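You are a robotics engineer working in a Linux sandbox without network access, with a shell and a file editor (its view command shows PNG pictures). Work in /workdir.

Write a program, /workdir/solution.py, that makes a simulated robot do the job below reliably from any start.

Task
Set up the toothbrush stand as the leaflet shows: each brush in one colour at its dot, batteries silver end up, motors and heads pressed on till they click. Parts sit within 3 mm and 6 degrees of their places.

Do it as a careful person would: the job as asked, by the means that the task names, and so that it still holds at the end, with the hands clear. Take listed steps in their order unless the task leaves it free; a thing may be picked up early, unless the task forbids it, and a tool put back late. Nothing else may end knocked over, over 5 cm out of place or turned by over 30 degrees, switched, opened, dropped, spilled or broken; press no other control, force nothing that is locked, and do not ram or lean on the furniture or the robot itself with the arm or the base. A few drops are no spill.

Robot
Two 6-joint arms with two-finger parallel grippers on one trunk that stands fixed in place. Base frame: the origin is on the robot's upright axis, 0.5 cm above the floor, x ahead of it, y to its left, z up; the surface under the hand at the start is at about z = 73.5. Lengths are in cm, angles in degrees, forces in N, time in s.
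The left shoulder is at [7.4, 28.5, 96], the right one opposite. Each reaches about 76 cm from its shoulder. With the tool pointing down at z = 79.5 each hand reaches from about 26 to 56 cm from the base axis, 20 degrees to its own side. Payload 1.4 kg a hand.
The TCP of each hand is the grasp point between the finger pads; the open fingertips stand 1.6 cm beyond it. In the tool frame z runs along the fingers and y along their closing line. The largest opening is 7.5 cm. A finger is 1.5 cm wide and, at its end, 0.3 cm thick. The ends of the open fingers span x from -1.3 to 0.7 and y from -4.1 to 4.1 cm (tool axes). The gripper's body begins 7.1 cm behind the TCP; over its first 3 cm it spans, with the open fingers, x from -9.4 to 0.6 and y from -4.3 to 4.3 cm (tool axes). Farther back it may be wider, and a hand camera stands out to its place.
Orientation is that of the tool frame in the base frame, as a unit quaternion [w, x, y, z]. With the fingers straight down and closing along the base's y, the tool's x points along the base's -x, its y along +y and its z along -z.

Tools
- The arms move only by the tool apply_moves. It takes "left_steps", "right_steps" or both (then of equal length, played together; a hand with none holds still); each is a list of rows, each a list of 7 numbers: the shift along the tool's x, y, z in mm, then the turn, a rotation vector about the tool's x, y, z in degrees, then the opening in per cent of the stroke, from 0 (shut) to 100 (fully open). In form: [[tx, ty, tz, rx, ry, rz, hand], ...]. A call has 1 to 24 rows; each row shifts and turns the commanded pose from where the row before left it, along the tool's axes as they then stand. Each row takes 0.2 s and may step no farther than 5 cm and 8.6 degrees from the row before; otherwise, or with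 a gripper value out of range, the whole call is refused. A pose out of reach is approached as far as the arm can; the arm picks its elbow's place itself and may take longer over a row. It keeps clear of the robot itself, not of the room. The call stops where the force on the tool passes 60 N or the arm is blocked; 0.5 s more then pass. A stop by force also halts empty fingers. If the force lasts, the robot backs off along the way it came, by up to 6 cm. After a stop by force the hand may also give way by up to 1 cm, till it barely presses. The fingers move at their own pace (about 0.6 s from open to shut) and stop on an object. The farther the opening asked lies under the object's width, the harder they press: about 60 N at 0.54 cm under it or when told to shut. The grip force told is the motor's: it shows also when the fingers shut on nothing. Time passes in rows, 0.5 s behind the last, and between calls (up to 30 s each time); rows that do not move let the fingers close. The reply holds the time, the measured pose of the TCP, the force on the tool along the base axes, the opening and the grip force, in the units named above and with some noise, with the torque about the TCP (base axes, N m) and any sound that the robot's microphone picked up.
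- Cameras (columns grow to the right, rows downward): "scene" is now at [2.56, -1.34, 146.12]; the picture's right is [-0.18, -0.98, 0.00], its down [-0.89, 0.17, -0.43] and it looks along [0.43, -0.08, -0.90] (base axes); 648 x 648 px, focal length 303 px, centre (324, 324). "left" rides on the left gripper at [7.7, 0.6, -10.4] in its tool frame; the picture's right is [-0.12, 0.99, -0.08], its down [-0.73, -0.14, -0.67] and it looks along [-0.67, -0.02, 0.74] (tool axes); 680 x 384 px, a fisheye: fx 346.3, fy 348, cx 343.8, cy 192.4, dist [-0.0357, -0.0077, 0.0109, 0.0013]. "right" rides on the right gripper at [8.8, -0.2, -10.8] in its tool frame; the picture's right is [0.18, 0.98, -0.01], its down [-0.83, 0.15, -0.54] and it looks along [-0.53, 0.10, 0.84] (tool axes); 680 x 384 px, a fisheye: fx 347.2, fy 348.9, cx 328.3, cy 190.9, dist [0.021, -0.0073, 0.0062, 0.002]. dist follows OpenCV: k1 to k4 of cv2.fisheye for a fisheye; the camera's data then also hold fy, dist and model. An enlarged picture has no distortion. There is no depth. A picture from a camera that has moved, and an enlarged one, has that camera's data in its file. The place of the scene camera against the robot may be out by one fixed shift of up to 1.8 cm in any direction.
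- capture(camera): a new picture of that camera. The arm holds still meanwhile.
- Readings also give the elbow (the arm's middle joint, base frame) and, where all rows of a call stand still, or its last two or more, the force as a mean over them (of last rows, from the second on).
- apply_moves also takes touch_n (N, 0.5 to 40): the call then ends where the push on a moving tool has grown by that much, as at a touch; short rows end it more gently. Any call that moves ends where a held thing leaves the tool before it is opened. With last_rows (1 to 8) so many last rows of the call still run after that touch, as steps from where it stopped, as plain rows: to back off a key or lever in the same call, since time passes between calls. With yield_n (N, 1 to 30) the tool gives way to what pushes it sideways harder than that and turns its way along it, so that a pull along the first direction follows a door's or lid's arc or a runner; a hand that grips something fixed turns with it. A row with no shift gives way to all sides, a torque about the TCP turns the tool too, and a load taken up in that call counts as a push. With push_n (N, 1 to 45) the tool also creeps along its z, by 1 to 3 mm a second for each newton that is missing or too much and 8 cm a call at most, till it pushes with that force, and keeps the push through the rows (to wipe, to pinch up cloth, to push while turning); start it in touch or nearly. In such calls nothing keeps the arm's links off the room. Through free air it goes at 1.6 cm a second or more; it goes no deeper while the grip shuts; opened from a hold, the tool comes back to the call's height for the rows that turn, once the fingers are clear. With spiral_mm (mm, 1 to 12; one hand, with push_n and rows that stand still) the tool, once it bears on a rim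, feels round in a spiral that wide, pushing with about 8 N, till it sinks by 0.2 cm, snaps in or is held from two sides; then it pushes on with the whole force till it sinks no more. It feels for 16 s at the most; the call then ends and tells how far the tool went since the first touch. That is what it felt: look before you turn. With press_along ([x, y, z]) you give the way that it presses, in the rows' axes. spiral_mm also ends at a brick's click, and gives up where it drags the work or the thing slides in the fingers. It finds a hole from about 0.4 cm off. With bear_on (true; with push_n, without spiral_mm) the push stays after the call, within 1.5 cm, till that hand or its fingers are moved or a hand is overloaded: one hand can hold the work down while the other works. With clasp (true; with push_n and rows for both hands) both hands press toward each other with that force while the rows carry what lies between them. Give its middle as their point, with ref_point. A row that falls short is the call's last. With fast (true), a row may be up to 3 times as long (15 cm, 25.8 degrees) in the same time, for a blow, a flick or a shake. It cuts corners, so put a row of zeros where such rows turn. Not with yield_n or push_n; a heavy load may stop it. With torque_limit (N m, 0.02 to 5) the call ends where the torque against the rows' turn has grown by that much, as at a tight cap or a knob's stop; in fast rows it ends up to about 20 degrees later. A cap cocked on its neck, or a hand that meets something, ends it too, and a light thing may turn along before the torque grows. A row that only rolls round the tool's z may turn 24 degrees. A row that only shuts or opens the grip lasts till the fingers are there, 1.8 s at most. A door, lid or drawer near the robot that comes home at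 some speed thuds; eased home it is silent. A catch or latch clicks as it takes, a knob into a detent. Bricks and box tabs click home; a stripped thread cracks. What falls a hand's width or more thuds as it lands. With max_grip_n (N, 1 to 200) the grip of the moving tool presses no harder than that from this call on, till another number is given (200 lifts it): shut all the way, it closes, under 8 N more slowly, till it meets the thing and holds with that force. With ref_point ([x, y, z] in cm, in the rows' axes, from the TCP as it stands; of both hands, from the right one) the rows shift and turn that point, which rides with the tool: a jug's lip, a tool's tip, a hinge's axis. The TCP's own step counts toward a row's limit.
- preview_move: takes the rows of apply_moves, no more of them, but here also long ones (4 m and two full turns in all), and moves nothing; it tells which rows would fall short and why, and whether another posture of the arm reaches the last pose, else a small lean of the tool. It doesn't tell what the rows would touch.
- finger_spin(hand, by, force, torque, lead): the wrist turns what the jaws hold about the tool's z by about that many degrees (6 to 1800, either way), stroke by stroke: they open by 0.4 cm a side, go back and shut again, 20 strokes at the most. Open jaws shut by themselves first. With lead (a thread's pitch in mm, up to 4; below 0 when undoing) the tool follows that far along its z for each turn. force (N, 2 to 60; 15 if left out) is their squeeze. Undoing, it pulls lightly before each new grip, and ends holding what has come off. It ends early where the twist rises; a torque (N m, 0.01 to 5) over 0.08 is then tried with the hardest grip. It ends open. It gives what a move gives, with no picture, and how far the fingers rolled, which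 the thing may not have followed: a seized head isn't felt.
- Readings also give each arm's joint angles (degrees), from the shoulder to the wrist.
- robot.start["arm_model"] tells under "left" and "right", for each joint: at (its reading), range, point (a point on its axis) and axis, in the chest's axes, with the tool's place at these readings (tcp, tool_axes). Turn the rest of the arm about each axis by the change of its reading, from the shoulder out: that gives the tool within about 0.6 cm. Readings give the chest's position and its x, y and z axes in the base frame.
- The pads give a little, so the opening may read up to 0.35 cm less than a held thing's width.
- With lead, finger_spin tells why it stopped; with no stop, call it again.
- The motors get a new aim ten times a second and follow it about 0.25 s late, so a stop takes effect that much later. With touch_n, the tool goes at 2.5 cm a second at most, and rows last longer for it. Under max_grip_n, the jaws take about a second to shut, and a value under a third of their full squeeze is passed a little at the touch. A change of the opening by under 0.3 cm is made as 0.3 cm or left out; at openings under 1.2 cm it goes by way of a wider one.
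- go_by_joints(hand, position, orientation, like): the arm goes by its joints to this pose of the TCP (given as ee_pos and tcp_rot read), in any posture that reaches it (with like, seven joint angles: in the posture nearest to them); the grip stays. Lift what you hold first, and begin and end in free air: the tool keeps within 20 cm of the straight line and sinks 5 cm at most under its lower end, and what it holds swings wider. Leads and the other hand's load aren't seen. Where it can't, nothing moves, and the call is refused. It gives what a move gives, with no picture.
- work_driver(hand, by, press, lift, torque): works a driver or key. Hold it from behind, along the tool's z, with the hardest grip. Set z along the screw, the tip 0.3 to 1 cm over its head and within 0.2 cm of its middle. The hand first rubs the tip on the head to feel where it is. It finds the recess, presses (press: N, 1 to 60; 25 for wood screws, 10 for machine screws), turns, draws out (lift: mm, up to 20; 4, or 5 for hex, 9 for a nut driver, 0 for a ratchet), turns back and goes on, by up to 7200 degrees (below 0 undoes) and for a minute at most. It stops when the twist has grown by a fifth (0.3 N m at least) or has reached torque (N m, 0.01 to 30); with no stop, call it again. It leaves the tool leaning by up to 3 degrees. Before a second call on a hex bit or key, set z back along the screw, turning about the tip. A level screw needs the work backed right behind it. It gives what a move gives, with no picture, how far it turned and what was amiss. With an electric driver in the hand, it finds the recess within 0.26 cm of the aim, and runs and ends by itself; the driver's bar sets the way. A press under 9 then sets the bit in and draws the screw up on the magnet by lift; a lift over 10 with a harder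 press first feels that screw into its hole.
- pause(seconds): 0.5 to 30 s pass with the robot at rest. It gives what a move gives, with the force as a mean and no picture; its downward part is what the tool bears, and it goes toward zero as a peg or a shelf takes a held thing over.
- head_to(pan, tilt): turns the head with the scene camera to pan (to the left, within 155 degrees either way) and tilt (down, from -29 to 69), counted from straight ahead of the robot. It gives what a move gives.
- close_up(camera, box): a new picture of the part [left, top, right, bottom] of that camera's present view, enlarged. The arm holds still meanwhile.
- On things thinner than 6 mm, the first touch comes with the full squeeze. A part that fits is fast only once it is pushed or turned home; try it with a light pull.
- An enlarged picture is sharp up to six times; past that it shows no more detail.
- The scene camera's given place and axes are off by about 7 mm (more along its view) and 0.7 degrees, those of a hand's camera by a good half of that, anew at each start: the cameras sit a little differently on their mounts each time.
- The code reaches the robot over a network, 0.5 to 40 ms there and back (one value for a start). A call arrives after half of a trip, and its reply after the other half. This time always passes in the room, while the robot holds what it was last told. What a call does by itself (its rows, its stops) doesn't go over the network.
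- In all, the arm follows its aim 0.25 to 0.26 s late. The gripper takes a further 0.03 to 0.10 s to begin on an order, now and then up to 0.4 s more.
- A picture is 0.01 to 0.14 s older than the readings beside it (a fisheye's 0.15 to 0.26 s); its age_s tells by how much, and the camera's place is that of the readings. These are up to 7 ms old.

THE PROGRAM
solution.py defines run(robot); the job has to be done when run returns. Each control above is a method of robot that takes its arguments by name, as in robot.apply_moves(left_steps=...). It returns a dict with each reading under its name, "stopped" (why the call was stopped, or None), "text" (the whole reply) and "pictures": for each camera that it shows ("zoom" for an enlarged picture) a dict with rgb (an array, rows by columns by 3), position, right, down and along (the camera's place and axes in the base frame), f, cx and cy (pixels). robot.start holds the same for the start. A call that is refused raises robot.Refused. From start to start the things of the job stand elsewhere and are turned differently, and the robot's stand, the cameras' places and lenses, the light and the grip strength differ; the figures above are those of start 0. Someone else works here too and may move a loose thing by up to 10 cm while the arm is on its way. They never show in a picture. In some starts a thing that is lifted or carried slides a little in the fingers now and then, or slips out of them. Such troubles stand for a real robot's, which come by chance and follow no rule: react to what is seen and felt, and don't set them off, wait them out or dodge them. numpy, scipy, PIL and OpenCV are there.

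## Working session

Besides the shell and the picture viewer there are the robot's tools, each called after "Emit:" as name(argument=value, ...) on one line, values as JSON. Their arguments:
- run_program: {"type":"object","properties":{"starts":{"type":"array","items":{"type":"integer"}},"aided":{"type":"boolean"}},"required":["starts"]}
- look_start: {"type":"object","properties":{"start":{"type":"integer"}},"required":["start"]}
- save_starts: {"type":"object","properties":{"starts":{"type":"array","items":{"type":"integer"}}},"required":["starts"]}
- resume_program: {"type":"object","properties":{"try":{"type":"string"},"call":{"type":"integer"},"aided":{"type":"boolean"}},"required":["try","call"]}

Start 0 reads:
time_s: 0.0
left_ee_pos: [27.0, 2.13, 97.75]
left_tcp_rot: [-0.002, 0.008, 1.0, -0.008]
left_wrist_force: [-1.0, 1.0, 0.5]
left_wrist_torque: [0.0, 0.02, 0.03]
left_opening: 7.49
left_grip_force: 0.1
left_joint angles: [47.4, 23.1, 0.0, 77.3, 79.1, 89.2, 46.5]
left_elbow: [14.4, 20.89, 120.29]
right_ee_pos: [32.77, -22.27, 98.38]
right_tcp_rot: [0.002, -0.006, 1.0, -0.006]
right_wrist_force: [0.2, -1.4, -0.2]
right_wrist_torque: [-0.04, -0.02, 0.02]
right_opening: 7.49
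right_grip_force: 0.1
right_joint angles: [14.4, 10.6, 0.0, 92.0, 77.3, 90.7, 13.7]
right_elbow: [12.7, -28.29, 121.91]
chest position: [-0.01, -0.02, 96.0]
chest axes: [[1.0, 0.0, 0.0], [0.0, 1.0, 0.0], [0.0, 0.0, 1.0]]
head pan, tilt: [-10.6, 64.3]
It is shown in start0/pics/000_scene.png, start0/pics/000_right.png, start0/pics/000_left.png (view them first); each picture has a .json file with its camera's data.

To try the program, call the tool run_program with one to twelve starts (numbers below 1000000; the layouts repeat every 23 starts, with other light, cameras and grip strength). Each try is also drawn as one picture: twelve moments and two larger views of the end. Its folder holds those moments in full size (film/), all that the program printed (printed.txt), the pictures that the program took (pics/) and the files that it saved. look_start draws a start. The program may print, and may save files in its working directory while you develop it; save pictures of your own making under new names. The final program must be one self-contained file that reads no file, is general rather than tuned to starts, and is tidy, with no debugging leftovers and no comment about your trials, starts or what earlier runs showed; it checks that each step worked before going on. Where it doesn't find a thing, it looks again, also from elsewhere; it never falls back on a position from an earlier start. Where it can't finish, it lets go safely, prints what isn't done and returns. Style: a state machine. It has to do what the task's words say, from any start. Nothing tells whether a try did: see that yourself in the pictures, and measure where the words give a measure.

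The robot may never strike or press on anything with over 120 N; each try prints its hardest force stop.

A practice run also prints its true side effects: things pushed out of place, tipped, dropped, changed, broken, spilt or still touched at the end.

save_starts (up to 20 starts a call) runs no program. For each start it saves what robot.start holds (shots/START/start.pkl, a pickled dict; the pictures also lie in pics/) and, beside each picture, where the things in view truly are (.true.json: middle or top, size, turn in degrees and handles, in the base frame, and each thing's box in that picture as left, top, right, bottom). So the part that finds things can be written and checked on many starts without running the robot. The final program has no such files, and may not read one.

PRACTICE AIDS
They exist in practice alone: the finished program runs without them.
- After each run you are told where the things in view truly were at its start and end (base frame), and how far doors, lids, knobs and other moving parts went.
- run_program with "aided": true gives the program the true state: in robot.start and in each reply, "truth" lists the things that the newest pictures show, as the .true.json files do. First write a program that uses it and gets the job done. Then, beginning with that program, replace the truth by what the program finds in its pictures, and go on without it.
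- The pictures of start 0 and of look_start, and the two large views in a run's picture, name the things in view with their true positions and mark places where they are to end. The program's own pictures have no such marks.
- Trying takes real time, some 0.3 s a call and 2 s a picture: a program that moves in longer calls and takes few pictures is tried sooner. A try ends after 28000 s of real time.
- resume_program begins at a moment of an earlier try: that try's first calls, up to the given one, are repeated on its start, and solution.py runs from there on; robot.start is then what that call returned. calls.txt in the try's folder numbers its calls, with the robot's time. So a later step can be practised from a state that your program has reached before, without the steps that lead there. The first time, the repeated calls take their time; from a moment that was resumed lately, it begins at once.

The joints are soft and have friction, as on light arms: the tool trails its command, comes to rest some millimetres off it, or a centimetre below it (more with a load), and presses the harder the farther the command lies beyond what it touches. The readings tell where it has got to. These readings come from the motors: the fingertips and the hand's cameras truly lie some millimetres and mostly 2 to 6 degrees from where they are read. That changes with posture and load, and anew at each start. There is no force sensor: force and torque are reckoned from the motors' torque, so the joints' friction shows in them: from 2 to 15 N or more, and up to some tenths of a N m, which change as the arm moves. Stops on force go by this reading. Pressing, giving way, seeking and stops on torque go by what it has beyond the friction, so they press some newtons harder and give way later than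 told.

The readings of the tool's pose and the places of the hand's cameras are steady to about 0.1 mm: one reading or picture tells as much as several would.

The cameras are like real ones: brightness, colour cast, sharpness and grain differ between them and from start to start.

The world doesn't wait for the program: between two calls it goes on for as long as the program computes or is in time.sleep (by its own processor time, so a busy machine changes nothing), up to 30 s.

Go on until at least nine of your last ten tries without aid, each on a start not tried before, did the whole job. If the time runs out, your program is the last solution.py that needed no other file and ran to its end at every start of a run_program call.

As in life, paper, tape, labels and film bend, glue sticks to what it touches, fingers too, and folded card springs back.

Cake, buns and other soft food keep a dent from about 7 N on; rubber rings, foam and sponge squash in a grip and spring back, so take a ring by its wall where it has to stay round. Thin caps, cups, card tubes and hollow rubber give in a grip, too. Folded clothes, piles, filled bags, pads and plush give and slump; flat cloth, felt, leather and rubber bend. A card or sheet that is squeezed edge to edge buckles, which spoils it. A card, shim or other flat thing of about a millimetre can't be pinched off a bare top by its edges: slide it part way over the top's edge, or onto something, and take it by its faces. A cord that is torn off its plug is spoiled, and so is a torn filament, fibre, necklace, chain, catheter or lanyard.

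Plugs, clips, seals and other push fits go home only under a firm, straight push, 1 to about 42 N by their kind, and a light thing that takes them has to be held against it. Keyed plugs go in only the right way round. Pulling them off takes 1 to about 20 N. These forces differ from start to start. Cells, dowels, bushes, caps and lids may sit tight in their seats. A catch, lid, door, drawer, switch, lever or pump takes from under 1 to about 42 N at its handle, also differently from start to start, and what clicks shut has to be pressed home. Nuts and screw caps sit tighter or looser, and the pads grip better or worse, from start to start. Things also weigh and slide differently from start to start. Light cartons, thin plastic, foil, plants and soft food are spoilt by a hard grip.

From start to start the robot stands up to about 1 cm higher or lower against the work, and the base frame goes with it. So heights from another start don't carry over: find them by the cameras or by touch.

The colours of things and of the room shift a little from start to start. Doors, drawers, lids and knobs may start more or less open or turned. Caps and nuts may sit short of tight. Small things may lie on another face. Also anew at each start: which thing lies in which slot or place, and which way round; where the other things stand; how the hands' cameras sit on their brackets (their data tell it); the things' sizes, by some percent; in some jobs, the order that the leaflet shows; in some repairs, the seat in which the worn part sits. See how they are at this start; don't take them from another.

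```bash
cd /workdir; ls -laR . | head -50; cat start0/pics/*.json; nproc; free -g; python3 -c "import cv2, scipy, numpy, sys; print(cv2.__version__, scipy.__version__, numpy.__version__, sys.version)"
```

```text
.:
total 16
drwxr-xr-x  4 agent agent 4096 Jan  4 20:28 .
drwxr-xr-x 22 root  root  4096 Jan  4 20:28 ..
drwxr-xr-x  2 agent agent 4096 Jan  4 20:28 pics
drwxr-xr-x  3 agent agent 4096 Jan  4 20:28 start0

./pics:
total 8
drwxr-xr-x 2 agent agent 4096 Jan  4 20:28 .
drwxr-xr-x 4 agent agent 4096 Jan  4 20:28 ..

./start0:
total 12
drwxr-xr-x 3 agent agent 4096 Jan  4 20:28 .
drwxr-xr-x 4 agent agent 4096 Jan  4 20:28 ..
drwxr-xr-x 2 agent agent 4096 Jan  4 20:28 pics

./start0/pics:
total 1348
drwxr-xr-x 2 agent agent   4096 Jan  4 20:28 .
drwxr-xr-x 3 agent agent   4096 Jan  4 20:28 ..
-rw-r--r-- 1 agent agent    270 Jan  1  1970 000_left.json
-rw-r--r-- 1 agent agent 348990 Jan  1  1970 000_left.png
-rw-r--r-- 1 agent agent    270 Jan  1  1970 000_right.json
-rw-r--r-- 1 agent agent 334047 Jan  1  1970 000_right.png
-rw-r--r-- 1 agent agent    194 Jan  1  1970 000_scene.json
-rw-r--r-- 1 agent agent 667950 Jan  1  1970 000_scene.png
{"position": [19.3, 3.02, 108.2], "right": [0.1331, 0.9891, 0.0642], "down": [0.7285, -0.1416, 0.6702], "along": [0.672, -0.0425, -0.7393], "f": 346.3, "cx": 343.8, "cy": 192.4, "fy": 348.0, "dist": [-0.0357, -0.0077, 0.0109, 0.0013], "model": "fisheye", "age_s": 0.191}{"position": [23.8, -22.48, 109.27], "right": [-0.1918, 0.9814, -0.0067], "down": [0.8221, 0.1644, 0.5451], "along": [0.5361, 0.0991, -0.8384], "f": 347.2, "cx": 328.3, "cy": 190.9, "fy": 348.9, "dist": [0.021, -0.0073, 0.0062, 0.002], "model": "fisheye", "age_s": 0.16}{"position": [2.56, -1.34, 146.12], "right": [-0.1846, -0.9828, 0.0], "down": [-0.8857, 0.1664, -0.4334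], "along": [0.4259, -0.08, -0.9012], "f": 302.7, "cx": 324.0, "cy": 324.0, "age_s": 0.097}2
               total        used        free      shared  buff/cache   available
Mem:               3           0           3           0           0           3
Swap:              0           0           0
4.12.0 1.16.1 2.3.5 3.13.15 (main, Aug  5 2026, 12:25:43) [GCC 15.3.0]
```

View /workdir/start0/pics/000_scene.png

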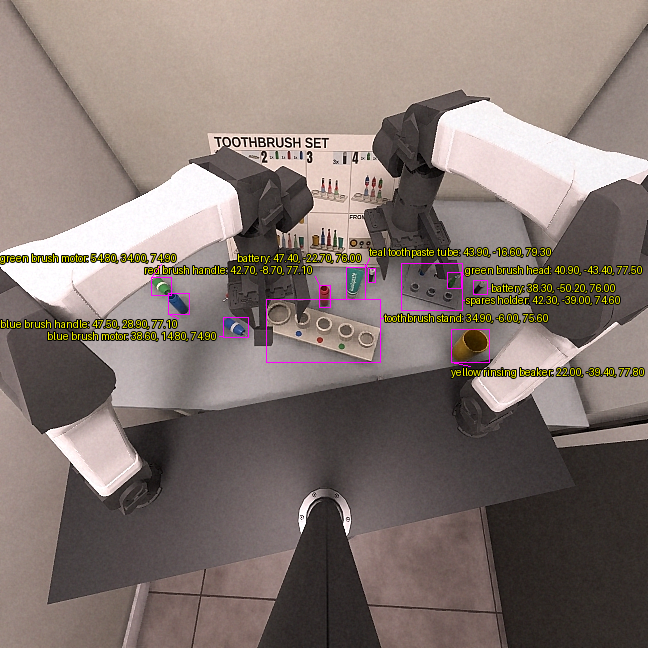

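View /workdir/start0/pics/000_right.png

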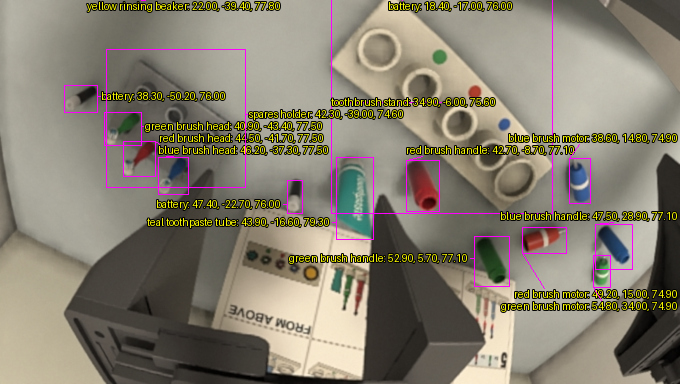

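View /workdir/start0/pics/000_left.png

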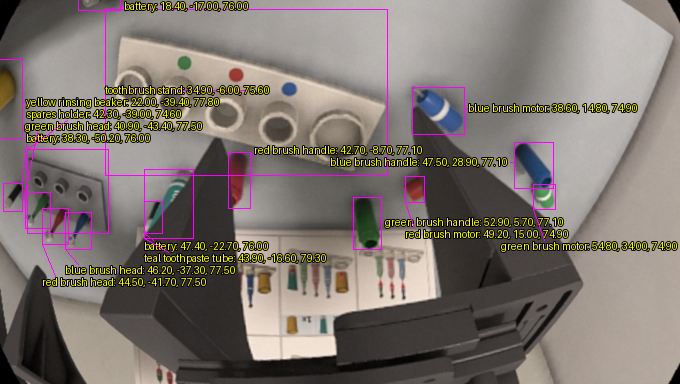

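Emit:
save_starts(starts=[0,1,2,3,4,5,6,7,8,9,10,11])

```text
shots/0: start.pkl, pics/000_scene.true.json, pics/000_right.true.json, pics/000_left.true.json
shots/1: start.pkl, pics/000_scene.true.json, pics/000_right.true.json, pics/000_left.true.json
shots/2: start.pkl, pics/000_scene.true.json, pics/000_right.true.json, pics/000_left.true.json
shots/3: start.pkl, pics/000_scene.true.json, pics/000_right.true.json, pics/000_left.true.json
shots/4: start.pkl, pics/000_scene.true.json, pics/000_right.true.json, pics/000_left.true.json
shots/5: start.pkl, pics/000_scene.true.json, pics/000_right.true.json, pics/000_left.true.json
shots/6: start.pkl, pics/000_scene.true.json, pics/000_right.true.json, pics/000_left.true.json
shots/7: start.pkl, pics/000_scene.true.json, pics/000_right.true.json, pics/000_left.true.json
shots/8: start.pkl, pics/000_scene.true.json, pics/000_right.true.json, pics/000_left.true.json
shots/9: start.pkl, pics/000_scene.true.json, pics/000_right.true.json, pics/000_left.true.json
shots/10: start.pkl, pics/000_scene.true.json, pics/000_right.true.json, pics/000_left.true.json
shots/11: start.pkl, pics/000_scene.true.json, pics/000_right.true.json, pics/000_left.true.json
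```

```bash
cd /workdir; ls -R shots/0; cat shots/0/pics/000_scene.true.json; echo; cat shots/0/pics/000_right.true.json; python3 -c "
import pickle
d=pickle.load(open('shots/0/start.pkl','rb'))
for k,v in d.items():
    if k=='pictures':
        for c,p in v.items():
            print(c,{a:(b if a!='rgb' else b.shape) for a,b in p.items()})
    else: print(repr(k),v)
"
```

```text
shots/0:
pics
start.pkl

shots/0/pics:
000_left.json
000_left.png
000_left.true.json
000_right.json
000_right.png
000_right.true.json
000_scene.json
000_scene.png
000_scene.true.json
{"time_s": 0.0, "things": [{"name": "toothbrush stand", "centre": [34.9, -6.0, 75.6], "size": [29.8, 9.4, 4.2], "yaw": -118.0, "tilt": 0, "foot_top_z": [73.5, 77.7], "box": [266, 299, 380, 362]}, {"name": "blue brush handle", "centre": [47.5, 28.9, 77.1], "size": [2.7, 2.7, 7.2], "yaw": 120.0, "tilt": 0, "foot_top_z": [73.5, 80.7], "box": [168, 293, 189, 314]}, {"name": "battery", "centre": [38.3, -50.2, 76.0], "size": [1.4, 1.4, 5.0], "yaw": -131.0, "tilt": 0, "foot_top_z": [73.5, 78.5], "box": [473, 280, 487, 294]}, {"name": "red brush handle", "centre": [42.7, -8.7, 77.1], "size": [2.7, 2.7, 7.2], "yaw": 112.0, "tilt": 0, "foot_top_z": [73.5, 80.7], "box": [319, 285, 330, 307]}, {"name": "battery", "centre": [18.4, -17.0, 76.0], "size": [1.4, 1.4, 5.0], "yaw": 155.0, "tilt": 0, "foot_top_z": [73.5, 78.5]}, {"name": "green brush handle", "centre": [52.9, 5.7, 77.1], "size": [2.7, 2.7, 7.2], "yaw": -2.0, "tilt": 0, "foot_top_z": [73.5, 80.7]}, {"name": "battery", "centre": [47.4, -22.7, 76.0], "size": [1.4, 1.4, 5.0], "yaw": 65.0, "tilt": 0, "foot_top_z": [73.5, 78.5], "box": [368, 268, 375, 282]}, {"name": "yellow rinsing beaker", "centre": [22.0, -39.4, 77.8], "size": [5.7, 5.7, 8.5], "yaw": -69.0, "tilt": 0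, "foot_top_z": [73.5, 82.1], "box": [451, 329, 489, 362]}, {"name": "teal toothpaste tube", "centre": [43.9, -16.6, 79.3], "size": [4.6, 3.2, 11.5], "yaw": 63.0, "tilt": 0, "foot_top_z": [73.5, 85.0], "box": [346, 267, 365, 299]}, {"name": "blue brush motor", "centre": [38.6, 14.8, 74.9], "size": [2.7, 2.7, 7.2], "yaw": -135.0, "tilt": 90, "foot_top_z": [73.5, 76.2], "box": [223, 317, 248, 337]}, {"name": "blue brush head", "centre": [46.2, -37.3, 77.5], "size": [1.4, 1.7, 6.3], "yaw": -124.0, "tilt": 0, "foot_top_z": [74.3, 80.6]}, {"name": "red brush motor", "centre": [49.2, 15.0, 74.9], "size": [2.7, 2.7, 7.2], "yaw": 119.0, "tilt": 90, "foot_top_z": [73.5, 76.2]}, {"name": "red brush head", "centre": [44.5, -41.7, 77.5], "size": [1.4, 1.7, 6.3], "yaw": -100.0, "tilt": 0, "foot_top_z": [74.3, 80.6]}, {"name": "green brush motor", "centre": [54.8, 34.0, 74.9], "size": [2.7, 2.7, 7.2], "yaw": -144.0, "tilt": 90, "foot_top_z": [73.5, 76.2], "box": [151, 277, 171, 295]}, {"name": "green brush head", "centre": [40.9, -43.4, 77.5], "size": [1.4, 1.7, 6.3], "yaw": -117.0, "tilt": 0, "foot_top_z": [74.3, 80.6], "box": [447, 272, 461, 288]}, {"name": "spares holder", "centre": [42.3, -39.0, 74.6], "size": [14.9, 10.9, 2.2], "yaw": -120.0, "tilt": 0, "foot_top_z": [73.5, 75.7], "box": [401, 263, 462, 310]}]}
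{"time_s": 0.0, "things": [{"name": "toothbrush stand", "centre": [34.9, -6.0, 75.6], "size": [29.8, 9.4, 4.2], "yaw": -118.0, "tilt": 0, "foot_top_z": [73.5, 77.7], "box": [331, -8, 552, 213]}, {"name": "blue brush handle", "centre": [47.5, 28.9, 77.1], "size": [2.7, 2.7, 7.2], "yaw": 120.0, "tilt": 0, "foot_top_z": [73.5, 80.7], "box": [595, 224, 632, 269]}, {"name": "battery", "centre": [38.3, -50.2, 76.0], "size": [1.4, 1.4, 5.0], "yaw": -131.0, "tilt": 0, "foot_top_z": [73.5, 78.5], "box": [64, 85, 97, 112]}, {"name": "red brush handle", "centre": [42.7, -8.7, 77.1], "size": [2.7, 2.7, 7.2], "yaw": 112.0, "tilt": 0, "foot_top_z": [73.5, 80.7], "box": [406, 160, 439, 211]}, {"name": "battery", "centre": [18.4, -17.0, 76.0], "size": [1.4, 1.4, 5.0], "yaw": 155.0, "tilt": 0, "foot_top_z": [73.5, 78.5], "box": [388, -74, 417, -50]}, {"name": "green brush handle", "centre": [52.9, 5.7, 77.1], "size": [2.7, 2.7, 7.2], "yaw": -2.0, "tilt": 0, "foot_top_z": [73.5, 80.7], "box": [474, 236, 509, 286]}, {"name": "battery", "centre": [47.4, -22.7, 76.0], "size": [1.4, 1.4, 5.0], "yaw": 65.0, "tilt": 0, "foot_top_z": [73.5, 78.5], "box": [287, 180, 302, 213]}, {"name": "yellow rinsing beaker", "centre": [22.0, -39.4, 77.8], "size": [5.7, 5.7, 8.5], "yaw": -69.0, "tilt": 0, "foot_top_z": [73.5, 82.1], "box": [87, -101, 203, -6]}, {"name": "teal toothpaste tube", "centre": [43.9, -16.6, 79.3], "size": [4.6, 3.2, 11.5], "yaw": 63.0, "tilt": 0, "foot_top_z": [73.5, 85.0], "box": [336, 157, 373, 239]}, {"name": "blue brush motor", "centre": [38.6, 14.8, 74.9], "size": [2.7, 2.7, 7.2], "yaw": -135.0, "tilt": 90, "foot_top_z": [73.5, 76.2], "box": [569, 158, 590, 203]}, {"name": "blue brush head", "centre": [46.2, -37.3, 77.5], "size": [1.4, 1.7, 6.3], "yaw": -124.0, "tilt": 0, "foot_top_z":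 [74.3, 80.6], "box": [158, 157, 188, 194]}, {"name": "red brush motor", "centre": [49.2, 15.0, 74.9], "size": [2.7, 2.7, 7.2], "yaw": 119.0, "tilt": 90, "foot_top_z": [73.5, 76.2], "box": [522, 227, 566, 253]}, {"name": "red brush head", "centre": [44.5, -41.7, 77.5], "size": [1.4, 1.7, 6.3], "yaw": -100.0, "tilt": 0, "foot_top_z": [74.3, 80.6], "box": [123, 141, 155, 176]}, {"name": "green brush motor", "centre": [54.8, 34.0, 74.9], "size": [2.7, 2.7, 7.2], "yaw": -144.0, "tilt": 90, "foot_top_z": [73.5, 76.2], "box": [593, 255, 610, 287]}, {"name": "green brush head", "centre": [40.9, -43.4, 77.5], "size": [1.4, 1.7, 6.3], "yaw": -117.0, "tilt": 0, "foot_top_z": [74.3, 80.6], "box": [104, 112, 141, 145]}, {"name": "spares holder", "centre": [42.3, -39.0, 74.6], "size": [14.9, 10.9, 2.2], "yaw": -120.0, "tilt": 0, "foot_top_z": [73.5, 75.7], "box": [106, 49, 245, 187]}]}'stopped' None
'text' time_s: 0.0
left_ee_pos: [27.0, 2.13, 97.75]
left_tcp_rot: [-0.002, 0.008, 1.0, -0.008]
left_wrist_force: [-1.0, 1.0, 0.5]
left_wrist_torque: [0.0, 0.02, 0.03]
left_opening: 7.49
left_grip_force: 0.1
left_joint angles: [47.4, 23.1, 0.0, 77.3, 79.1, 89.2, 46.5]
left_elbow: [14.4, 20.89, 120.29]
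right_ee_pos: [32.77, -22.27, 98.38]
right_tcp_rot: [0.002, -0.006, 1.0, -0.006]
right_wrist_force: [0.2, -1.4, -0.2]
right_wrist_torque: [-0.04, -0.02, 0.02]
right_opening: 7.49
right_grip_force: 0.1
right_joint angles: [14.4, 10.6, 0.0, 92.0, 77.3, 90.7, 13.7]
right_elbow: [12.7, -28.29, 121.91]
chest position: [-0.01, -0.02, 96.0]
chest axes: [[1.0, 0.0, 0.0], [0.0, 1.0, 0.0], [0.0, 0.0, 1.0]]
head pan, tilt: [-10.6, 64.3]
'time_s' 0.0
'left_ee_pos' [27.0, 2.13, 97.75]
'left_tcp_rot' [-0.002, 0.008, 1.0, -0.008]
'left_wrist_force' [-1.0, 1.0, 0.5]
'left_wrist_torque' [0.0, 0.02, 0.03]
'left_opening' 7.49
'left_grip_force' 0.1
'left_joint angles' [47.4, 23.1, 0.0, 77.3, 79.1, 89.2, 46.5]
'left_elbow' [14.4, 20.89, 120.29]
'right_ee_pos' [32.77, -22.27, 98.38]
'right_tcp_rot' [0.002, -0.006, 1.0, -0.006]
'right_wrist_force' [0.2, -1.4, -0.2]
'right_wrist_torque' [-0.04, -0.02, 0.02]
'right_opening' 7.49
'right_grip_force' 0.1
'right_joint angles' [14.4, 10.6, 0.0, 92.0, 77.3, 90.7, 13.7]
'right_elbow' [12.7, -28.29, 121.91]
'chest position' [-0.01, -0.02, 96.0]
'chest axes' [[1.0, 0.0, 0.0], [0.0, 1.0, 0.0], [0.0, 0.0, 1.0]]
'head pan, tilt' [-10.6, 64.3]
scene {'position': array([  2.56,  -1.34, 146.12]), 'right': array([-0.1846, -0.9828,  0.    ]), 'down': array([-0.8857,  0.1664, -0.4334]), 'along': array([ 0.4259, -0.08  , -0.9012]), 'f': 302.7, 'cx': 324.0, 'cy': 324.0, 'age_s': 0.097, 'rgb': (648, 648, 3)}
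right {'position': array([ 23.8 , -22.48, 109.27]), 'right': array([-0.1918,  0.9814, -0.0067]), 'down': array([0.8221, 0.1644, 0.5451]), 'along': array([ 0.5361,  0.0991, -0.8384]), 'f': 347.2, 'cx': 328.3, 'cy': 190.9, 'fy': 348.9, 'dist': array([ 0.021 , -0.0073,  0.0062,  0.002 ]), 'model': 'fisheye', 'age_s': 0.16, 'rgb': (384, 680, 3)}
left {'position': array([ 19.3 ,   3.02, 108.2 ]), 'right': array([0.1331, 0.9891, 0.0642]), 'down': array([ 0.7285, -0.1416,  0.6702]), 'along': array([ 0.672 , -0.0425, -0.7393]), 'f': 346.3, 'cx': 343.8, 'cy': 192.4, 'fy': 348.0, 'dist': array([-0.0357, -0.0077,  0.0109,  0.0013]), 'model': 'fisheye', 'age_s': 0.191, 'rgb': (384, 680, 3)}
'arm_model' {'left': {'at': [47.38, 23.11, 0.0, 77.27, 79.14, 89.22, 46.48], 'range': [[-148.0, 173.0], [-88.0, 118.0], [0.0, 0.0], [2.0, 175.0], [-88.0, 88.0], [2.0, 178.0], [-118.0, 118.0]], 'point': [[6.0, 30.0, -4.09], [7.35, 28.53, 0.0], [7.35, 28.53, 0.0], [14.37, 20.9, 24.28], [31.42, 2.37, 25.77], [34.14, -0.58, 18.4], [31.45, 2.27, 14.84]], 'axis': [[0.0, 0.0, -1.0], [0.7359, 0.6771, 0.0], [0.0, 0.0, 0.0], [0.7359, 0.6771, 0.0], [0.7359, 0.6771, 0.0], [0.6771, -0.7359, 0.0083], [0.0044, 0.0154, 0.9999]], 'slides': [False, False, False, False, False, False, False], 'tcp': [26.99, 2.14, 1.76], 'tool_axes': [[-0.9999, 0.0158, 0.0041], [0.0157, 0.9998, -0.0154], [-0.0044, -0.0154, -0.9999]]}, 'right': {'at': [14.36, 10.63, 0.0, 92.02, 77.27, 90.7, 13.69], 'range': [[-148.0, 173.0], [-88.0, 118.0], [0.0, 0.0], [2.0, 175.0], [-88.0, 88.0], [2.0, 178.0], [-118.0, 118.0]], 'point': [[6.0, -30.0, -4.09], [7.94, -29.5, 0.0], [7.94, -29.5, 0.0], [12.65, -28.29, 25.95], [37.08, -22.04, 26.44], [40.92, -21.06, 19.04], [37.11, -22.08, 15.51]], 'axis': [[0.0, 0.0, 1.0], [-0.248, 0.9688, 0.0], [0.0, 0.0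, 0.0], [-0.248, 0.9688, 0.0], [-0.248, 0.9688, 0.0], [-0.9688, -0.248, -0.0014], [0.0044, -0.0114, -0.9999]], 'slides': [False, False, False, False, False, False, False], 'tcp': [32.77, -22.28, 2.39], 'tool_axes': [[-0.9999, -0.0116, -0.0043], [-0.0116, 0.9999, -0.0115], [0.0044, -0.0114, -0.9999]]}}
```

Emit:
save_starts(starts=[12,13,14,15,16,17,18,19,20,21,22])

```text
shots/12: start.pkl, pics/000_scene.true.json, pics/000_right.true.json, pics/000_left.true.json
shots/13: start.pkl, pics/000_scene.true.json, pics/000_right.true.json, pics/000_left.true.json
shots/14: start.pkl, pics/000_scene.true.json, pics/000_right.true.json, pics/000_left.true.json
shots/15: start.pkl, pics/000_scene.true.json, pics/000_right.true.json, pics/000_left.true.json
shots/16: start.pkl, pics/000_scene.true.json, pics/000_right.true.json, pics/000_left.true.json
shots/17: start.pkl, pics/000_scene.true.json, pics/000_right.true.json, pics/000_left.true.json
shots/18: start.pkl, pics/000_scene.true.json, pics/000_right.true.json, pics/000_left.true.json
shots/19: start.pkl, pics/000_scene.true.json, pics/000_right.true.json, pics/000_left.true.json
shots/20: start.pkl, pics/000_scene.true.json, pics/000_right.true.json, pics/000_left.true.json
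shots/21: start.pkl, pics/000_scene.true.json, pics/000_right.true.json, pics/000_left.true.json
shots/22: start.pkl, pics/000_scene.true.json, pics/000_right.true.json, pics/000_left.true.json
```

```bash
cd /workdir; mkdir -p dev; cat > dev/layouts.py <<'E'
import json,glob,pickle
import numpy as np, cv2
tiles=[]
for s in range(23):
    th={}
    for c in ('scene','left','right'):
        for t in json.load(open(f'shots/{s}/pics/000_{c}.true.json'))['things']:
            th[(t['name'],tuple(t['centre']))]=t
    d=pickle.load(open(f'shots/{s}/start.pkl','rb'))
    print('START',s,d['left_ee_pos'],d['right_ee_pos'],d['head pan, tilt'],len(th))
    im=np.full((300,500,3),230,np.uint8)
    def P(x,y): return (int(250-y*3.7),int(290-x*3.7))
    for k,t in sorted(th.items()):
        if s<6: print('   ',t['name'],t['centre'],t['size'],t['yaw'],t['tilt'])
        n=t['name']
        col=(0,0,0)
        for w,c in dict(blue=(255,0,0),red=(0,0,255),green=(0,160,0),yellow=(0,200,200),teal=(160,160,0),orange=(0,128,255),purple=(160,0,160)).items():
            if w in n: col=c
        x,y,_=t['centre']; a=np.radians(t['yaw'])
        sx,sy=t['size'][:2]
        if t['tilt']>45 and t['tilt']<135: sx=t['size'][2]
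        u=np.array([np.cos(a),np.sin(a)]);v=np.array([-u[1],u[0]])
        pts=np.array([P(*(np.array([x,y])+i*sx/2*u+j*sy/2*v)) for i,j in((1,1),(1,-1),(-1,-1),(-1,1))])
        cv2.polylines(im,[pts],True,col,1)
    for y in(30,-30): cv2.circle(im,P(6,y),5,(0,0,0),-1); cv2.circle(im,P(6,y),int(50*3.7),(150,150,150),1)
    cv2.putText(im,str(s),(5,20),0,0.7,(0,0,0),2)
    cv2.rectangle(im,(0,0),(499,299),(0,0,0))
    tiles.append(im)
tiles.append(tiles[0]*0)
cv2.imwrite('dev/lay.png',np.vstack([np.hstack(tiles[i*4:i*4+4]) for i in range(6)]))
E
python3 dev/layouts.py
```

```text
START 0 [27.0, 2.13, 97.75] [32.77, -22.27, 98.38] [-10.6, 64.3] 16
    battery [18.4, -17.0, 76.0] [1.4, 1.4, 5.0] 155.0 0
    battery [38.3, -50.2, 76.0] [1.4, 1.4, 5.0] -131.0 0
    battery [47.4, -22.7, 76.0] [1.4, 1.4, 5.0] 65.0 0
    blue brush handle [47.5, 28.9, 77.1] [2.7, 2.7, 7.2] 120.0 0
    blue brush head [46.2, -37.3, 77.5] [1.4, 1.7, 6.3] -124.0 0
    blue brush motor [38.6, 14.8, 74.9] [2.7, 2.7, 7.2] -135.0 90
    green brush handle [52.9, 5.7, 77.1] [2.7, 2.7, 7.2] -2.0 0
    green brush head [40.9, -43.4, 77.5] [1.4, 1.7, 6.3] -117.0 0
    green brush motor [54.8, 34.0, 74.9] [2.7, 2.7, 7.2] -144.0 90
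    red brush handle [42.7, -8.7, 77.1] [2.7, 2.7, 7.2] 112.0 0
    red brush head [44.5, -41.7, 77.5] [1.4, 1.7, 6.3] -100.0 0
    red brush motor [49.2, 15.0, 74.9] [2.7, 2.7, 7.2] 119.0 90
    spares holder [42.3, -39.0, 74.6] [14.9, 10.9, 2.2] -120.0 0
    teal toothpaste tube [43.9, -16.6, 79.3] [4.6, 3.2, 11.5] 63.0 0
    toothbrush stand [34.9, -6.0, 75.6] [29.8, 9.4, 4.2] -118.0 0
    yellow rinsing beaker [22.0, -39.4, 77.8] [5.7, 5.7, 8.5] -69.0 0Traceback (most recent call last):
  File "/workdir/dev/layouts.py", line 10, in <module>
    print('START',s,d['left_ee_pos'],d['right_ee_pos'],d['head pan, tilt'],len(th))
                                                       ~^^^^^^^^^^^^^^^^^^
KeyError: 'head pan, tilt'
```

View /workdir/dev/lay.png

```text
The path /workdir/dev/lay.png does not exist. Please provide a valid path.
```

```bash
cd /workdir; sed -i "s/d\['head pan, tilt'\]/d.get('head pan, tilt')/" dev/layouts.py; python3 dev/layouts.py; python3 -c "
import pickle
for s in (1,2,3):
  d=pickle.load(open(f'shots/{s}/start.pkl','rb'))
  print(d['text'])
  for c,p in d['pictures'].items():
            print(c,{a:(b if a!='rgb' else b.shape) for a,b in p.items()})
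"
```

```text
START 0 [27.0, 2.13, 97.75] [32.77, -22.27, 98.38] [-10.6, 64.3] 16
    battery [18.4, -17.0, 76.0] [1.4, 1.4, 5.0] 155.0 0
    battery [38.3, -50.2, 76.0] [1.4, 1.4, 5.0] -131.0 0
    battery [47.4, -22.7, 76.0] [1.4, 1.4, 5.0] 65.0 0
    blue brush handle [47.5, 28.9, 77.1] [2.7, 2.7, 7.2] 120.0 0
    blue brush head [46.2, -37.3, 77.5] [1.4, 1.7, 6.3] -124.0 0
    blue brush motor [38.6, 14.8, 74.9] [2.7, 2.7, 7.2] -135.0 90
    green brush handle [52.9, 5.7, 77.1] [2.7, 2.7, 7.2] -2.0 0
    green brush head [40.9, -43.4, 77.5] [1.4, 1.7, 6.3] -117.0 0
    green brush motor [54.8, 34.0, 74.9] [2.7, 2.7, 7.2] -144.0 90
    red brush handle [42.7, -8.7, 77.1] [2.7, 2.7, 7.2] 112.0 0
    red brush head [44.5, -41.7, 77.5] [1.4, 1.7, 6.3] -100.0 0
    red brush motor [49.2, 15.0, 74.9] [2.7, 2.7, 7.2] 119.0 90
    spares holder [42.3, -39.0, 74.6] [14.9, 10.9, 2.2] -120.0 0
    teal toothpaste tube [43.9, -16.6, 79.3] [4.6, 3.2, 11.5] 63.0 0
    toothbrush stand [34.9, -6.0, 75.6] [29.8, 9.4, 4.2] -118.0 0
    yellow rinsing beaker [22.0, -39.4, 77.8] [5.7, 5.7, 8.5] -69.0 0
START 1 [30.84, 12.12, 96.34] [27.14, -45.1, 96.0] None 16
    battery [32.4, -11.7, 76.9] [1.4, 1.4, 4.8] 61.0 0
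    battery [54.0, 12.6, 76.9] [1.4, 1.4, 4.8] -155.0 0
    battery [55.2, 3.3, 76.9] [1.4, 1.4, 4.8] -37.0 0
    blue brush handle [38.0, -11.6, 77.9] [2.6, 2.6, 6.9] 42.0 0
    blue brush head [53.6, -16.9, 78.3] [1.4, 1.6, 6.1] -59.0 0
    blue brush motor [47.7, 24.0, 75.8] [2.6, 2.6, 6.9] 129.0 90
    green brush handle [69.1, 28.3, 77.9] [2.6, 2.6, 6.9] 141.0 0
    green brush head [57.7, -18.1, 78.3] [1.4, 1.6, 6.1] -85.0 0
    green brush motor [43.2, 34.4, 75.8] [2.6, 2.6, 6.9] 44.0 90
    red brush handle [25.8, 7.7, 77.9] [2.6, 2.6, 6.9] -110.0 0
    red brush head [56.3, -22.9, 78.3] [1.4, 1.6, 6.1] -81.0 0
    red brush motor [38.1, 27.8, 75.8] [2.6, 2.6, 6.9] 83.0 90
    spares holder [54.0, -20.5, 75.5] [14.3, 10.5, 2.1] -74.0 0
    teal toothpaste tube [65.1, -31.7, 80.0] [4.4, 3.1, 11.1] 167.0 0
    toothbrush stand [46.9, 2.2, 76.5] [28.6, 9.0, 4.0] -73.0 0
    yellow rinsing beaker [39.2, -35.6, 78.6] [5.4, 5.4, 8.2] 124.0 0
START 2 [35.61, 17.02, 95.03] [26.86, -45.63, 94.79] None 16
    battery [55.2, -0.6, 75.5] [1.4, 1.4, 4.8] -161.0 0
    battery [59.7, -2.1, 75.5] [1.4, 1.4, 4.8] 151.0 0
    battery [65.6, -38.4, 75.5] [1.4, 1.4, 4.8] 23.0 0
    blue brush handle [37.9, 32.6, 76.5] [2.6, 2.6, 6.9] -8.0 0
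    blue brush head [53.3, -30.3, 76.9] [1.4, 1.6, 6.1] -54.0 0
    blue brush motor [51.9, 37.7, 74.3] [2.6, 2.6, 6.9] 97.0 90
    green brush handle [56.2, 17.0, 76.5] [2.6, 2.6, 6.9] -124.0 0
    green brush head [52.8, -26.3, 76.9] [1.4, 1.6, 6.1] -98.0 0
    green brush motor [43.9, 34.6, 74.3] [2.6, 2.6, 6.9] 85.0 90
    red brush handle [29.8, 33.3, 76.5] [2.6, 2.6, 6.9] 78.0 0
    red brush head [52.4, -33.2, 76.9] [1.4, 1.6, 6.1] -83.0 0
    red brush motor [47.1, 24.4, 74.3] [2.6, 2.6, 6.9] -3.0 90
    spares holder [51.8, -29.9, 74.1] [14.3, 10.5, 2.1] -83.0 0
    teal toothpaste tube [32.3, -36.1, 78.6] [4.4, 3.1, 11.1] -167.0 0
    toothbrush stand [38.7, 4.9, 75.1] [28.6, 9.1, 4.0] 108.0 0
    yellow rinsing beaker [68.3, -27.3, 77.2] [5.4, 5.4, 8.2] 132.0 0
START 3 [26.84, 45.5, 96.01] [29.03, -16.53, 102.72] None 15
    battery [51.3, -18.3, 76.7] [1.4, 1.4, 5.0] 121.0 0
    battery [52.3, -21.6, 76.7] [1.4, 1.4, 5.0] 125.0 0
    battery [68.5, 13.5, 76.7] [1.4, 1.4, 5.0] 155.0 0
    blue brush handle [62.2, 18.9, 77.7] [2.6, 2.6, 7.1] -138.0 0
    blue brush head [66.6, -16.3, 78.1] [1.4, 1.7, 6.2] -49.0 0
    blue brush motor [57.2, 23.8, 75.5] [2.6, 2.6, 7.1] 92.0 90
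    green brush handle [48.3, 55.0, 77.7] [2.6, 2.6, 7.1] -25.0 0
    green brush head [65.7, -11.3, 78.1] [1.4, 1.7, 6.2] -73.0 0
    green brush motor [47.4, 49.3, 75.5] [2.6, 2.6, 7.1] -2.0 90
    red brush handle [46.6, -23.4, 77.7] [2.6, 2.6, 7.1] -33.0 0
    red brush head [62.4, -6.8, 78.1] [1.4, 1.7, 6.2] -87.0 0
    red brush motor [53.0, 40.8, 75.5] [2.6, 2.6, 7.1] 47.0 90
    teal toothpaste tube [41.1, 35.8, 79.9] [4.6, 3.2, 11.4] -140.0 0
    toothbrush stand [43.1, 7.9, 76.3] [29.4, 9.3, 4.1] 98.0 0
    yellow rinsing beaker [57.7, 5.6, 78.4] [5.6, 5.6, 8.4] 37.0 0
START 4 [28.73, 27.43, 99.01] [30.03, -39.08, 94.85] None 16
    battery [46.4, -5.6, 75.4] [1.3, 1.3, 4.8] -179.0 0
    battery [51.9, -2.9, 75.4] [1.3, 1.3, 4.8] 155.0 0
    battery [56.2, -13.3, 75.4] [1.3, 1.3, 4.8] -108.0 0
    blue brush handle [20.5, 41.9, 76.4] [2.5, 2.5, 6.8] 134.0 0
    blue brush head [46.8, -10.0, 76.8] [1.4, 1.6, 6.0] -52.0 0
    blue brush motor [52.0, 47.9, 74.3] [2.5, 2.5, 6.8] 29.0 90
    green brush handle [18.9, 35.8, 76.4] [2.5, 2.5, 6.8] 157.0 0
    green brush head [51.5, -17.9, 76.8] [1.4, 1.6, 6.0] -44.0 0
    green brush motor [38.6, 32.1, 74.3] [2.5, 2.5, 6.8] 13.0 90
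    red brush handle [42.2, 38.4, 76.4] [2.5, 2.5, 6.8] -39.0 0
    red brush head [49.9, -13.7, 76.8] [1.4, 1.6, 6.0] -81.0 0
    red brush motor [38.4, 52.7, 74.3] [2.5, 2.5, 6.8] 156.0 90
    spares holder [46.1, -16.4, 74.1] [14.1, 10.4, 2.1] -71.0 0
    teal toothpaste tube [31.7, -29.9, 78.5] [4.4, 3.1, 10.9] -8.0 0
    toothbrush stand [31.2, 13.1, 75.0] [28.3, 9.0, 4.0] -99.0 0
    yellow rinsing beaker [34.8, -9.0, 77.1] [5.4, 5.4, 8.1] -114.0 0
START 5 [28.27, 27.82, 96.57] [30.56, -37.94, 96.45] None 15
    battery [43.4, -5.6, 77.0] [1.3, 1.3, 4.7] -119.0 0
    battery [55.0, -1.2, 77.0] [1.3, 1.3, 4.7] -133.0 0
    battery [62.9, 4.5, 77.0] [1.3, 1.3, 4.7] 29.0 0
    blue brush handle [45.6, 31.4, 78.1] [2.5, 2.5, 6.7] 75.0 0
    blue brush head [66.4, -11.1, 78.4] [1.3, 1.6, 5.9] -61.0 0
    blue brush motor [39.5, 39.3, 76.0] [2.5, 2.5, 6.7] -21.0 90
    green brush handle [28.1, 43.5, 78.1] [2.5, 2.5, 6.7] 129.0 0
    green brush head [60.7, -3.8, 78.4] [1.3, 1.6, 5.9] -63.0 0
    green brush motor [33.9, 50.4, 76.0] [2.5, 2.5, 6.7] -36.0 90
    red brush handle [42.8, 46.2, 78.1] [2.5, 2.5, 6.7] 12.0 0
    red brush head [62.0, -10.7, 78.4] [1.3, 1.6, 5.9] -50.0 0
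    red brush motor [58.9, 34.1, 76.0] [2.5, 2.5, 6.7] 104.0 90
    teal toothpaste tube [76.7, -14.9, 80.1] [4.3, 3.0, 10.8] -72.0 0
    toothbrush stand [37.4, 15.4, 76.7] [27.9, 8.8, 3.9] -79.0 0
    yellow rinsing beaker [53.2, 11.5, 78.7] [5.3, 5.3, 8.0] -47.0 0
START 6 [26.26, 45.8, 97.58] [32.38, -52.44, 95.62] None 16
START 7 [32.95, 22.09, 99.87] [29.64, -40.17, 96.4] [10.8, 55.7] 16
START 8 [30.2, 14.16, 100.87] [27.32, -44.66, 99.93] None 16
time_s: 0.0
left_ee_pos: [30.84, 12.12, 96.34]
left_tcp_rot: [-0.003, 0.007, 1.0, -0.004]
left_wrist_force: [-0.3, 0.2, -0.3]
left_wrist_torque: [0.01, 0.02, 0.01]
left_opening: 7.49
left_grip_force: 0.0
left_joint angles: [31.2, 15.6, 0.0, 90.7, 73.8, 89.4, 30.4]
left_elbow: [13.79, 25.3, 121.41]
right_ee_pos: [27.14, -45.1, 96.0]
right_tcp_rot: [-0.009, 0.008, 1.0, 0.001]
right_wrist_force: [0.3, 0.0, 0.1]
right_wrist_torque: [-0.01, 0.05, -0.01]
right_opening: 7.49
right_grip_force: 0.1
right_joint angles: [-30.5, 6.4, 0.0, 102.5, 71.9, 90.4, -29.6]
right_elbow: [10.29, -32.5, 122.19]
chest position: [-0.0, -0.01, 95.99]
chest axes: [[1.0, -0.0001, 0.0], [0.0001, 1.0, 0.0], [0.0, 0.0, 1.0]]
scene {'position': array([ 24.96, -24.37, 175.59]), 'right': array([ 0.8049, -0.5934,  0.    ]), 'down': array([-0.5676, -0.7699, -0.2918]), 'along': array([ 0.1731,  0.2349, -0.9565]), 'f': 606.0, 'cx': 324.0, 'cy': 324.0, 'age_s': 0.022, 'rgb': (648, 648, 3)}
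right {'position': array([ 18.74, -46.12, 106.98]), 'right': array([-0.1411,  0.9871, -0.0752]), 'down': array([0.7756, 0.1575, 0.6113]), 'along': array([ 0.6153,  0.0279, -0.7878]), 'f': 348.4, 'cx': 336.8, 'cy': 189.2, 'fy': 350.1, 'dist': array([-0.0116, -0.022 ,  0.0113,  0.0013]), 'model': 'fisheye', 'age_s': 0.201, 'rgb': (384, 680, 3)}
left {'position': array([ 22.23,  12.61, 107.22]), 'right': array([0.1988, 0.9796, 0.0284]), 'down': array([ 0.7328, -0.1679,  0.6593]), 'along': array([ 0.6507, -0.1103, -0.7513]), 'f': 357.4, 'cx': 344.9, 'cy': 195.8, 'fy': 359.2, 'dist': array([-0.0458, -0.0136,  0.0079,  0.0008]), 'model': 'fisheye', 'age_s': 0.223, 'rgb': (384, 680, 3)}
time_s: 0.0
left_ee_pos: [35.61, 17.02, 95.03]
left_tcp_rot: [0.001, 0.005, 1.0, -0.003]
left_wrist_force: [-0.2, 0.3, 0.0]
left_wrist_torque: [-0.02, 0.02, -0.01]
left_opening: 7.5
left_grip_force: 0.0
left_joint angles: [20.9, 20.4, 0.0, 87.2, 72.3, 89.8, 20.3]
left_elbow: [16.49, 26.02, 120.7]
right_ee_pos: [26.86, -45.63, 94.79]
right_tcp_rot: [-0.006, 0.007, 1.0, 0.0]
right_wrist_force: [-0.7, -0.3, 0.4]
right_wrist_torque: [-0.02, -0.02, -0.01]
right_opening: 7.5
right_grip_force: 0.3
right_joint angles: [-31.7, 6.5, 0.0, 105.1, 69.0, 90.3, -30.9]
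right_elbow: [10.3, -32.61, 122.2]
chest position: [-0.02, 0.01, 95.99]
chest axes: [[1.0, 0.0001, 0.0], [-0.0001, 1.0, 0.0], [0.0, 0.0, 1.0]]
scene {'position': array([  8.12,  -8.73, 176.81]), 'right': array([ 0.248 , -0.9688,  0.    ]), 'down': array([-0.9063, -0.232 , -0.3531]), 'along': array([ 0.3421,  0.0876, -0.9356]), 'f': 527.6, 'cx': 324.0, 'cy': 324.0, 'age_s': 0.038, 'rgb': (648, 648, 3)}
right {'position': array([ 18.38, -46.69, 105.61]), 'right': array([-0.0591,  0.9983, -0.0074]), 'down': array([0.7796, 0.0508, 0.6243]), 'along': array([ 0.6235,  0.0312, -0.7811]), 'f': 330.9, 'cx': 339.9, 'cy': 196.4, 'fy': 332.5, 'dist': array([0.0203, 0.0128, 0.0125, 0.0008]), 'model': 'fisheye', 'age_s': 0.207, 'rgb': (384, 680, 3)}
left {'position': array([ 27.52,  18.43, 105.9 ]), 'right': array([ 0.0962,  0.9954, -0.0031]), 'down': array([ 0.8021, -0.0757,  0.5925]), 'along': array([ 0.5895, -0.0594, -0.8056]), 'f': 367.0, 'cx': 332.4, 'cy': 188.2, 'fy': 368.8, 'dist': array([-0.0397, -0.0176,  0.0107,  0.001 ]), 'model': 'fisheye', 'age_s': 0.199, 'rgb': (384, 680, 3)}
time_s: 0.0
left_ee_pos: [26.84, 45.5, 96.01]
left_tcp_rot: [-0.009, -0.005, 1.0, 0.001]
left_wrist_force: [-0.6, 0.5, -0.3]
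left_wrist_torque: [-0.02, 0.02, 0.02]
left_opening: 7.51
left_grip_force: 0.0
left_joint angles: [-31.3, 6.2, 0.0, 102.8, 71.8, 90.6, -30.6]
left_elbow: [10.19, 32.5, 122.2]
right_ee_pos: [29.03, -16.53, 102.72]
right_tcp_rot: [-0.003, -0.003, 1.0, 0.006]
right_wrist_force: [-0.8, -0.4, 0.0]
right_wrist_torque: [0.02, 0.0, 0.01]
right_opening: 7.51
right_grip_force: 0.0
right_joint angles: [25.8, 8.2, 0.0, 85.1, 86.8, 89.2, 25.3]
right_elbow: [11.2, -27.5, 122.08]
chest position: [0.03, -0.0, 96.0]
chest axes: [[1.0, 0.0, 0.0], [0.0, 1.0, 0.0], [0.0, 0.0, 1.0]]
scene {'position': array([ 27.42, -16.66, 175.71]), 'right': array([ 0.7439, -0.6682,  0.    ]), 'down': array([-0.6233, -0.6939, -0.3606]), 'along': array([ 0.2409,  0.2682, -0.9327]), 'f': 852.9, 'cx': 324.0, 'cy': 324.0, 'age_s': 0.029, 'rgb': (648, 648, 3)}
right {'position': array([ 20.49, -17.  , 113.65]), 'right': array([-0.1436,  0.9889, -0.0385]), 'down': array([0.7451, 0.1336, 0.6534]), 'along': array([ 0.6513,  0.0652, -0.7561]), 'f': 340.1, 'cx': 336.6, 'cy': 193.5, 'fy': 341.8, 'dist': array([-0.0203, -0.0093,  0.0142,  0.0006]), 'model': 'fisheye', 'age_s': 0.218, 'rgb': (384, 680, 3)}
left {'position': array([ 18.98,  45.87, 107.01]), 'right': array([0.1384, 0.9883, 0.0635]), 'down': array([ 0.8243, -0.1505,  0.5458]), 'along': array([ 0.549 , -0.0232, -0.8356]), 'f': 361.4, 'cx': 338.2, 'cy': 195.6, 'fy': 363.1, 'dist': array([-0.0092, -0.0294,  0.0122,  0.002 ]), 'model': 'fisheye', 'age_s': 0.182, 'rgb': (384, 680, 3)}Traceback (most recent call last):
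  File "/workdir/dev/layouts.py", line 19, in <module>
    x,y,_=t['centre']; a=np.radians(t['yaw'])
                                    ~^^^^^^^
KeyError: 'yaw'
```

View /workdir/dev/lay.png

```text
The path /workdir/dev/lay.png does not exist. Please provide a valid path.
```

```bash
cd /workdir; sed -i "s/        n=t\['name'\]/        n=t['name']\n        if 'yaw' not in t: print('   ??',t); continue\n        if (t['tilt']!=0 and 'motor' not in n) or ('motor' in n and t['tilt']!=90) or not any(w in n for w in ('brush','battery','spares','teal tooth','yellow rins')): print('   !!',t)/; s/if s<6: print/if s<0: print/" dev/layouts.py; python3 dev/layouts.py; python3 -c "
import cv2,numpy as np
t=[cv2.imread(f'shots/{s}/pics/000_scene.png') for s in range(1,7)]
cv2.imwrite('dev/a.png',np.vstack([np.hstack(t[:3]),np.hstack(t[3:])]))
"
```

```text
START 0 [27.0, 2.13, 97.75] [32.77, -22.27, 98.38] [-10.6, 64.3] 16
START 1 [30.84, 12.12, 96.34] [27.14, -45.1, 96.0] None 16
START 2 [35.61, 17.02, 95.03] [26.86, -45.63, 94.79] None 16
START 3 [26.84, 45.5, 96.01] [29.03, -16.53, 102.72] None 15
START 4 [28.73, 27.43, 99.01] [30.03, -39.08, 94.85] None 16
START 5 [28.27, 27.82, 96.57] [30.56, -37.94, 96.45] None 15
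START 6 [26.26, 45.8, 97.58] [32.38, -52.44, 95.62] None 16
START 7 [32.95, 22.09, 99.87] [29.64, -40.17, 96.4] [10.8, 55.7] 16
START 8 [30.2, 14.16, 100.87] [27.32, -44.66, 99.93] None 16
   ?? {'name': 'bathroom door lever', 'centre': [27.8, -81.0, 102.1], 'handles': [[26.6, -89.3, 102.3]], 'moves': 'turns', 'axis': [0.23, -0.97, 0.0], 'pivot': [32.0, -82.1, 102.1], 'now': -0.0, 'shut_open': [0.0, 40.0], 'box': [-57, 238, -41, 264]}
START 9 [28.95, 42.36, 99.67] [34.94, -25.79, 95.53] [-6.8, 55.8] 16
START 10 [33.53, 20.55, 94.93] [28.75, -42.72, 100.96] None 16
   !! {'name': 'green brush motor', 'centre': [45.8, 44.2, 76.5], 'size': [2.6, 2.6, 6.8], 'yaw': -102.0, 'tilt': 0, 'foot_top_z': [73.1, 79.9], 'box': [677, 250, 700, 282]}
START 11 [30.6, 38.13, 96.45] [19.32, -52.59, 96.54] None 16
START 12 [28.99, 26.87, 101.74] [27.0, -2.85, 95.08] None 16
   !! {'name': 'blue brush motor', 'centre': [53.6, 10.9, 76.6], 'size': [2.6, 2.6, 7.0], 'yaw': -47.0, 'tilt': 0, 'foot_top_z': [73.1, 80.1], 'box': [399, 268, 426, 315]}
START 13 [35.27, 48.04, 95.16] [29.25, -15.61, 98.3] None 16
START 14 [36.0, 24.57, 96.49] [29.23, -40.91, 96.41] None 16
   !! {'name': 'blue brush motor', 'centre': [52.4, 34.6, 78.1], 'size': [2.6, 2.6, 6.9], 'yaw': -78.0, 'tilt': 0, 'foot_top_z': [74.6, 81.6], 'box': [685, 248, 713, 287]}
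START 15 [38.31, 20.2, 94.88] [26.8, -45.73, 98.24] None 16
START 16 [27.08, 45.0, 94.81] [34.72, -18.45, 95.06] None 16
START 17 [31.49, 35.28, 95.29] [31.73, -36.11, 101.49] None 16
START 18 [29.94, 14.78, 98.23] [26.73, -45.05, 98.33] None 16
START 19 [31.24, 10.51, 95.31] [31.71, -53.02, 95.27] [-6.0, 65.1] 16
   !! {'name': 'blue brush motor', 'centre': [43.5, 25.0, 76.8], 'size': [2.7, 2.7, 7.1], 'yaw': -62.0, 'tilt': 0, 'foot_top_z': [73.2, 80.4], 'box': [736, 189, 749, 215]}
START 20 [26.85, 45.28, 98.21] [29.89, -14.66, 98.15] None 16
START 21 [32.19, 9.52, 96.56] [22.82, -49.79, 99.78] None 16
START 22 [29.7, 26.22, 98.03] [30.34, -38.72, 94.8] None 16
   ?? {'name': 'bathroom door lever', 'centre': [51.8, -62.5, 101.4], 'handles': [[54.1, -70.5, 101.6]], 'moves': 'turns', 'axis': [0.61, -0.79, 0.0], 'pivot': [56.1, -61.6, 101.4], 'now': -0.0, 'shut_open': [0.0, 40.0], 'box': [31, 371, 130, 430]}
```

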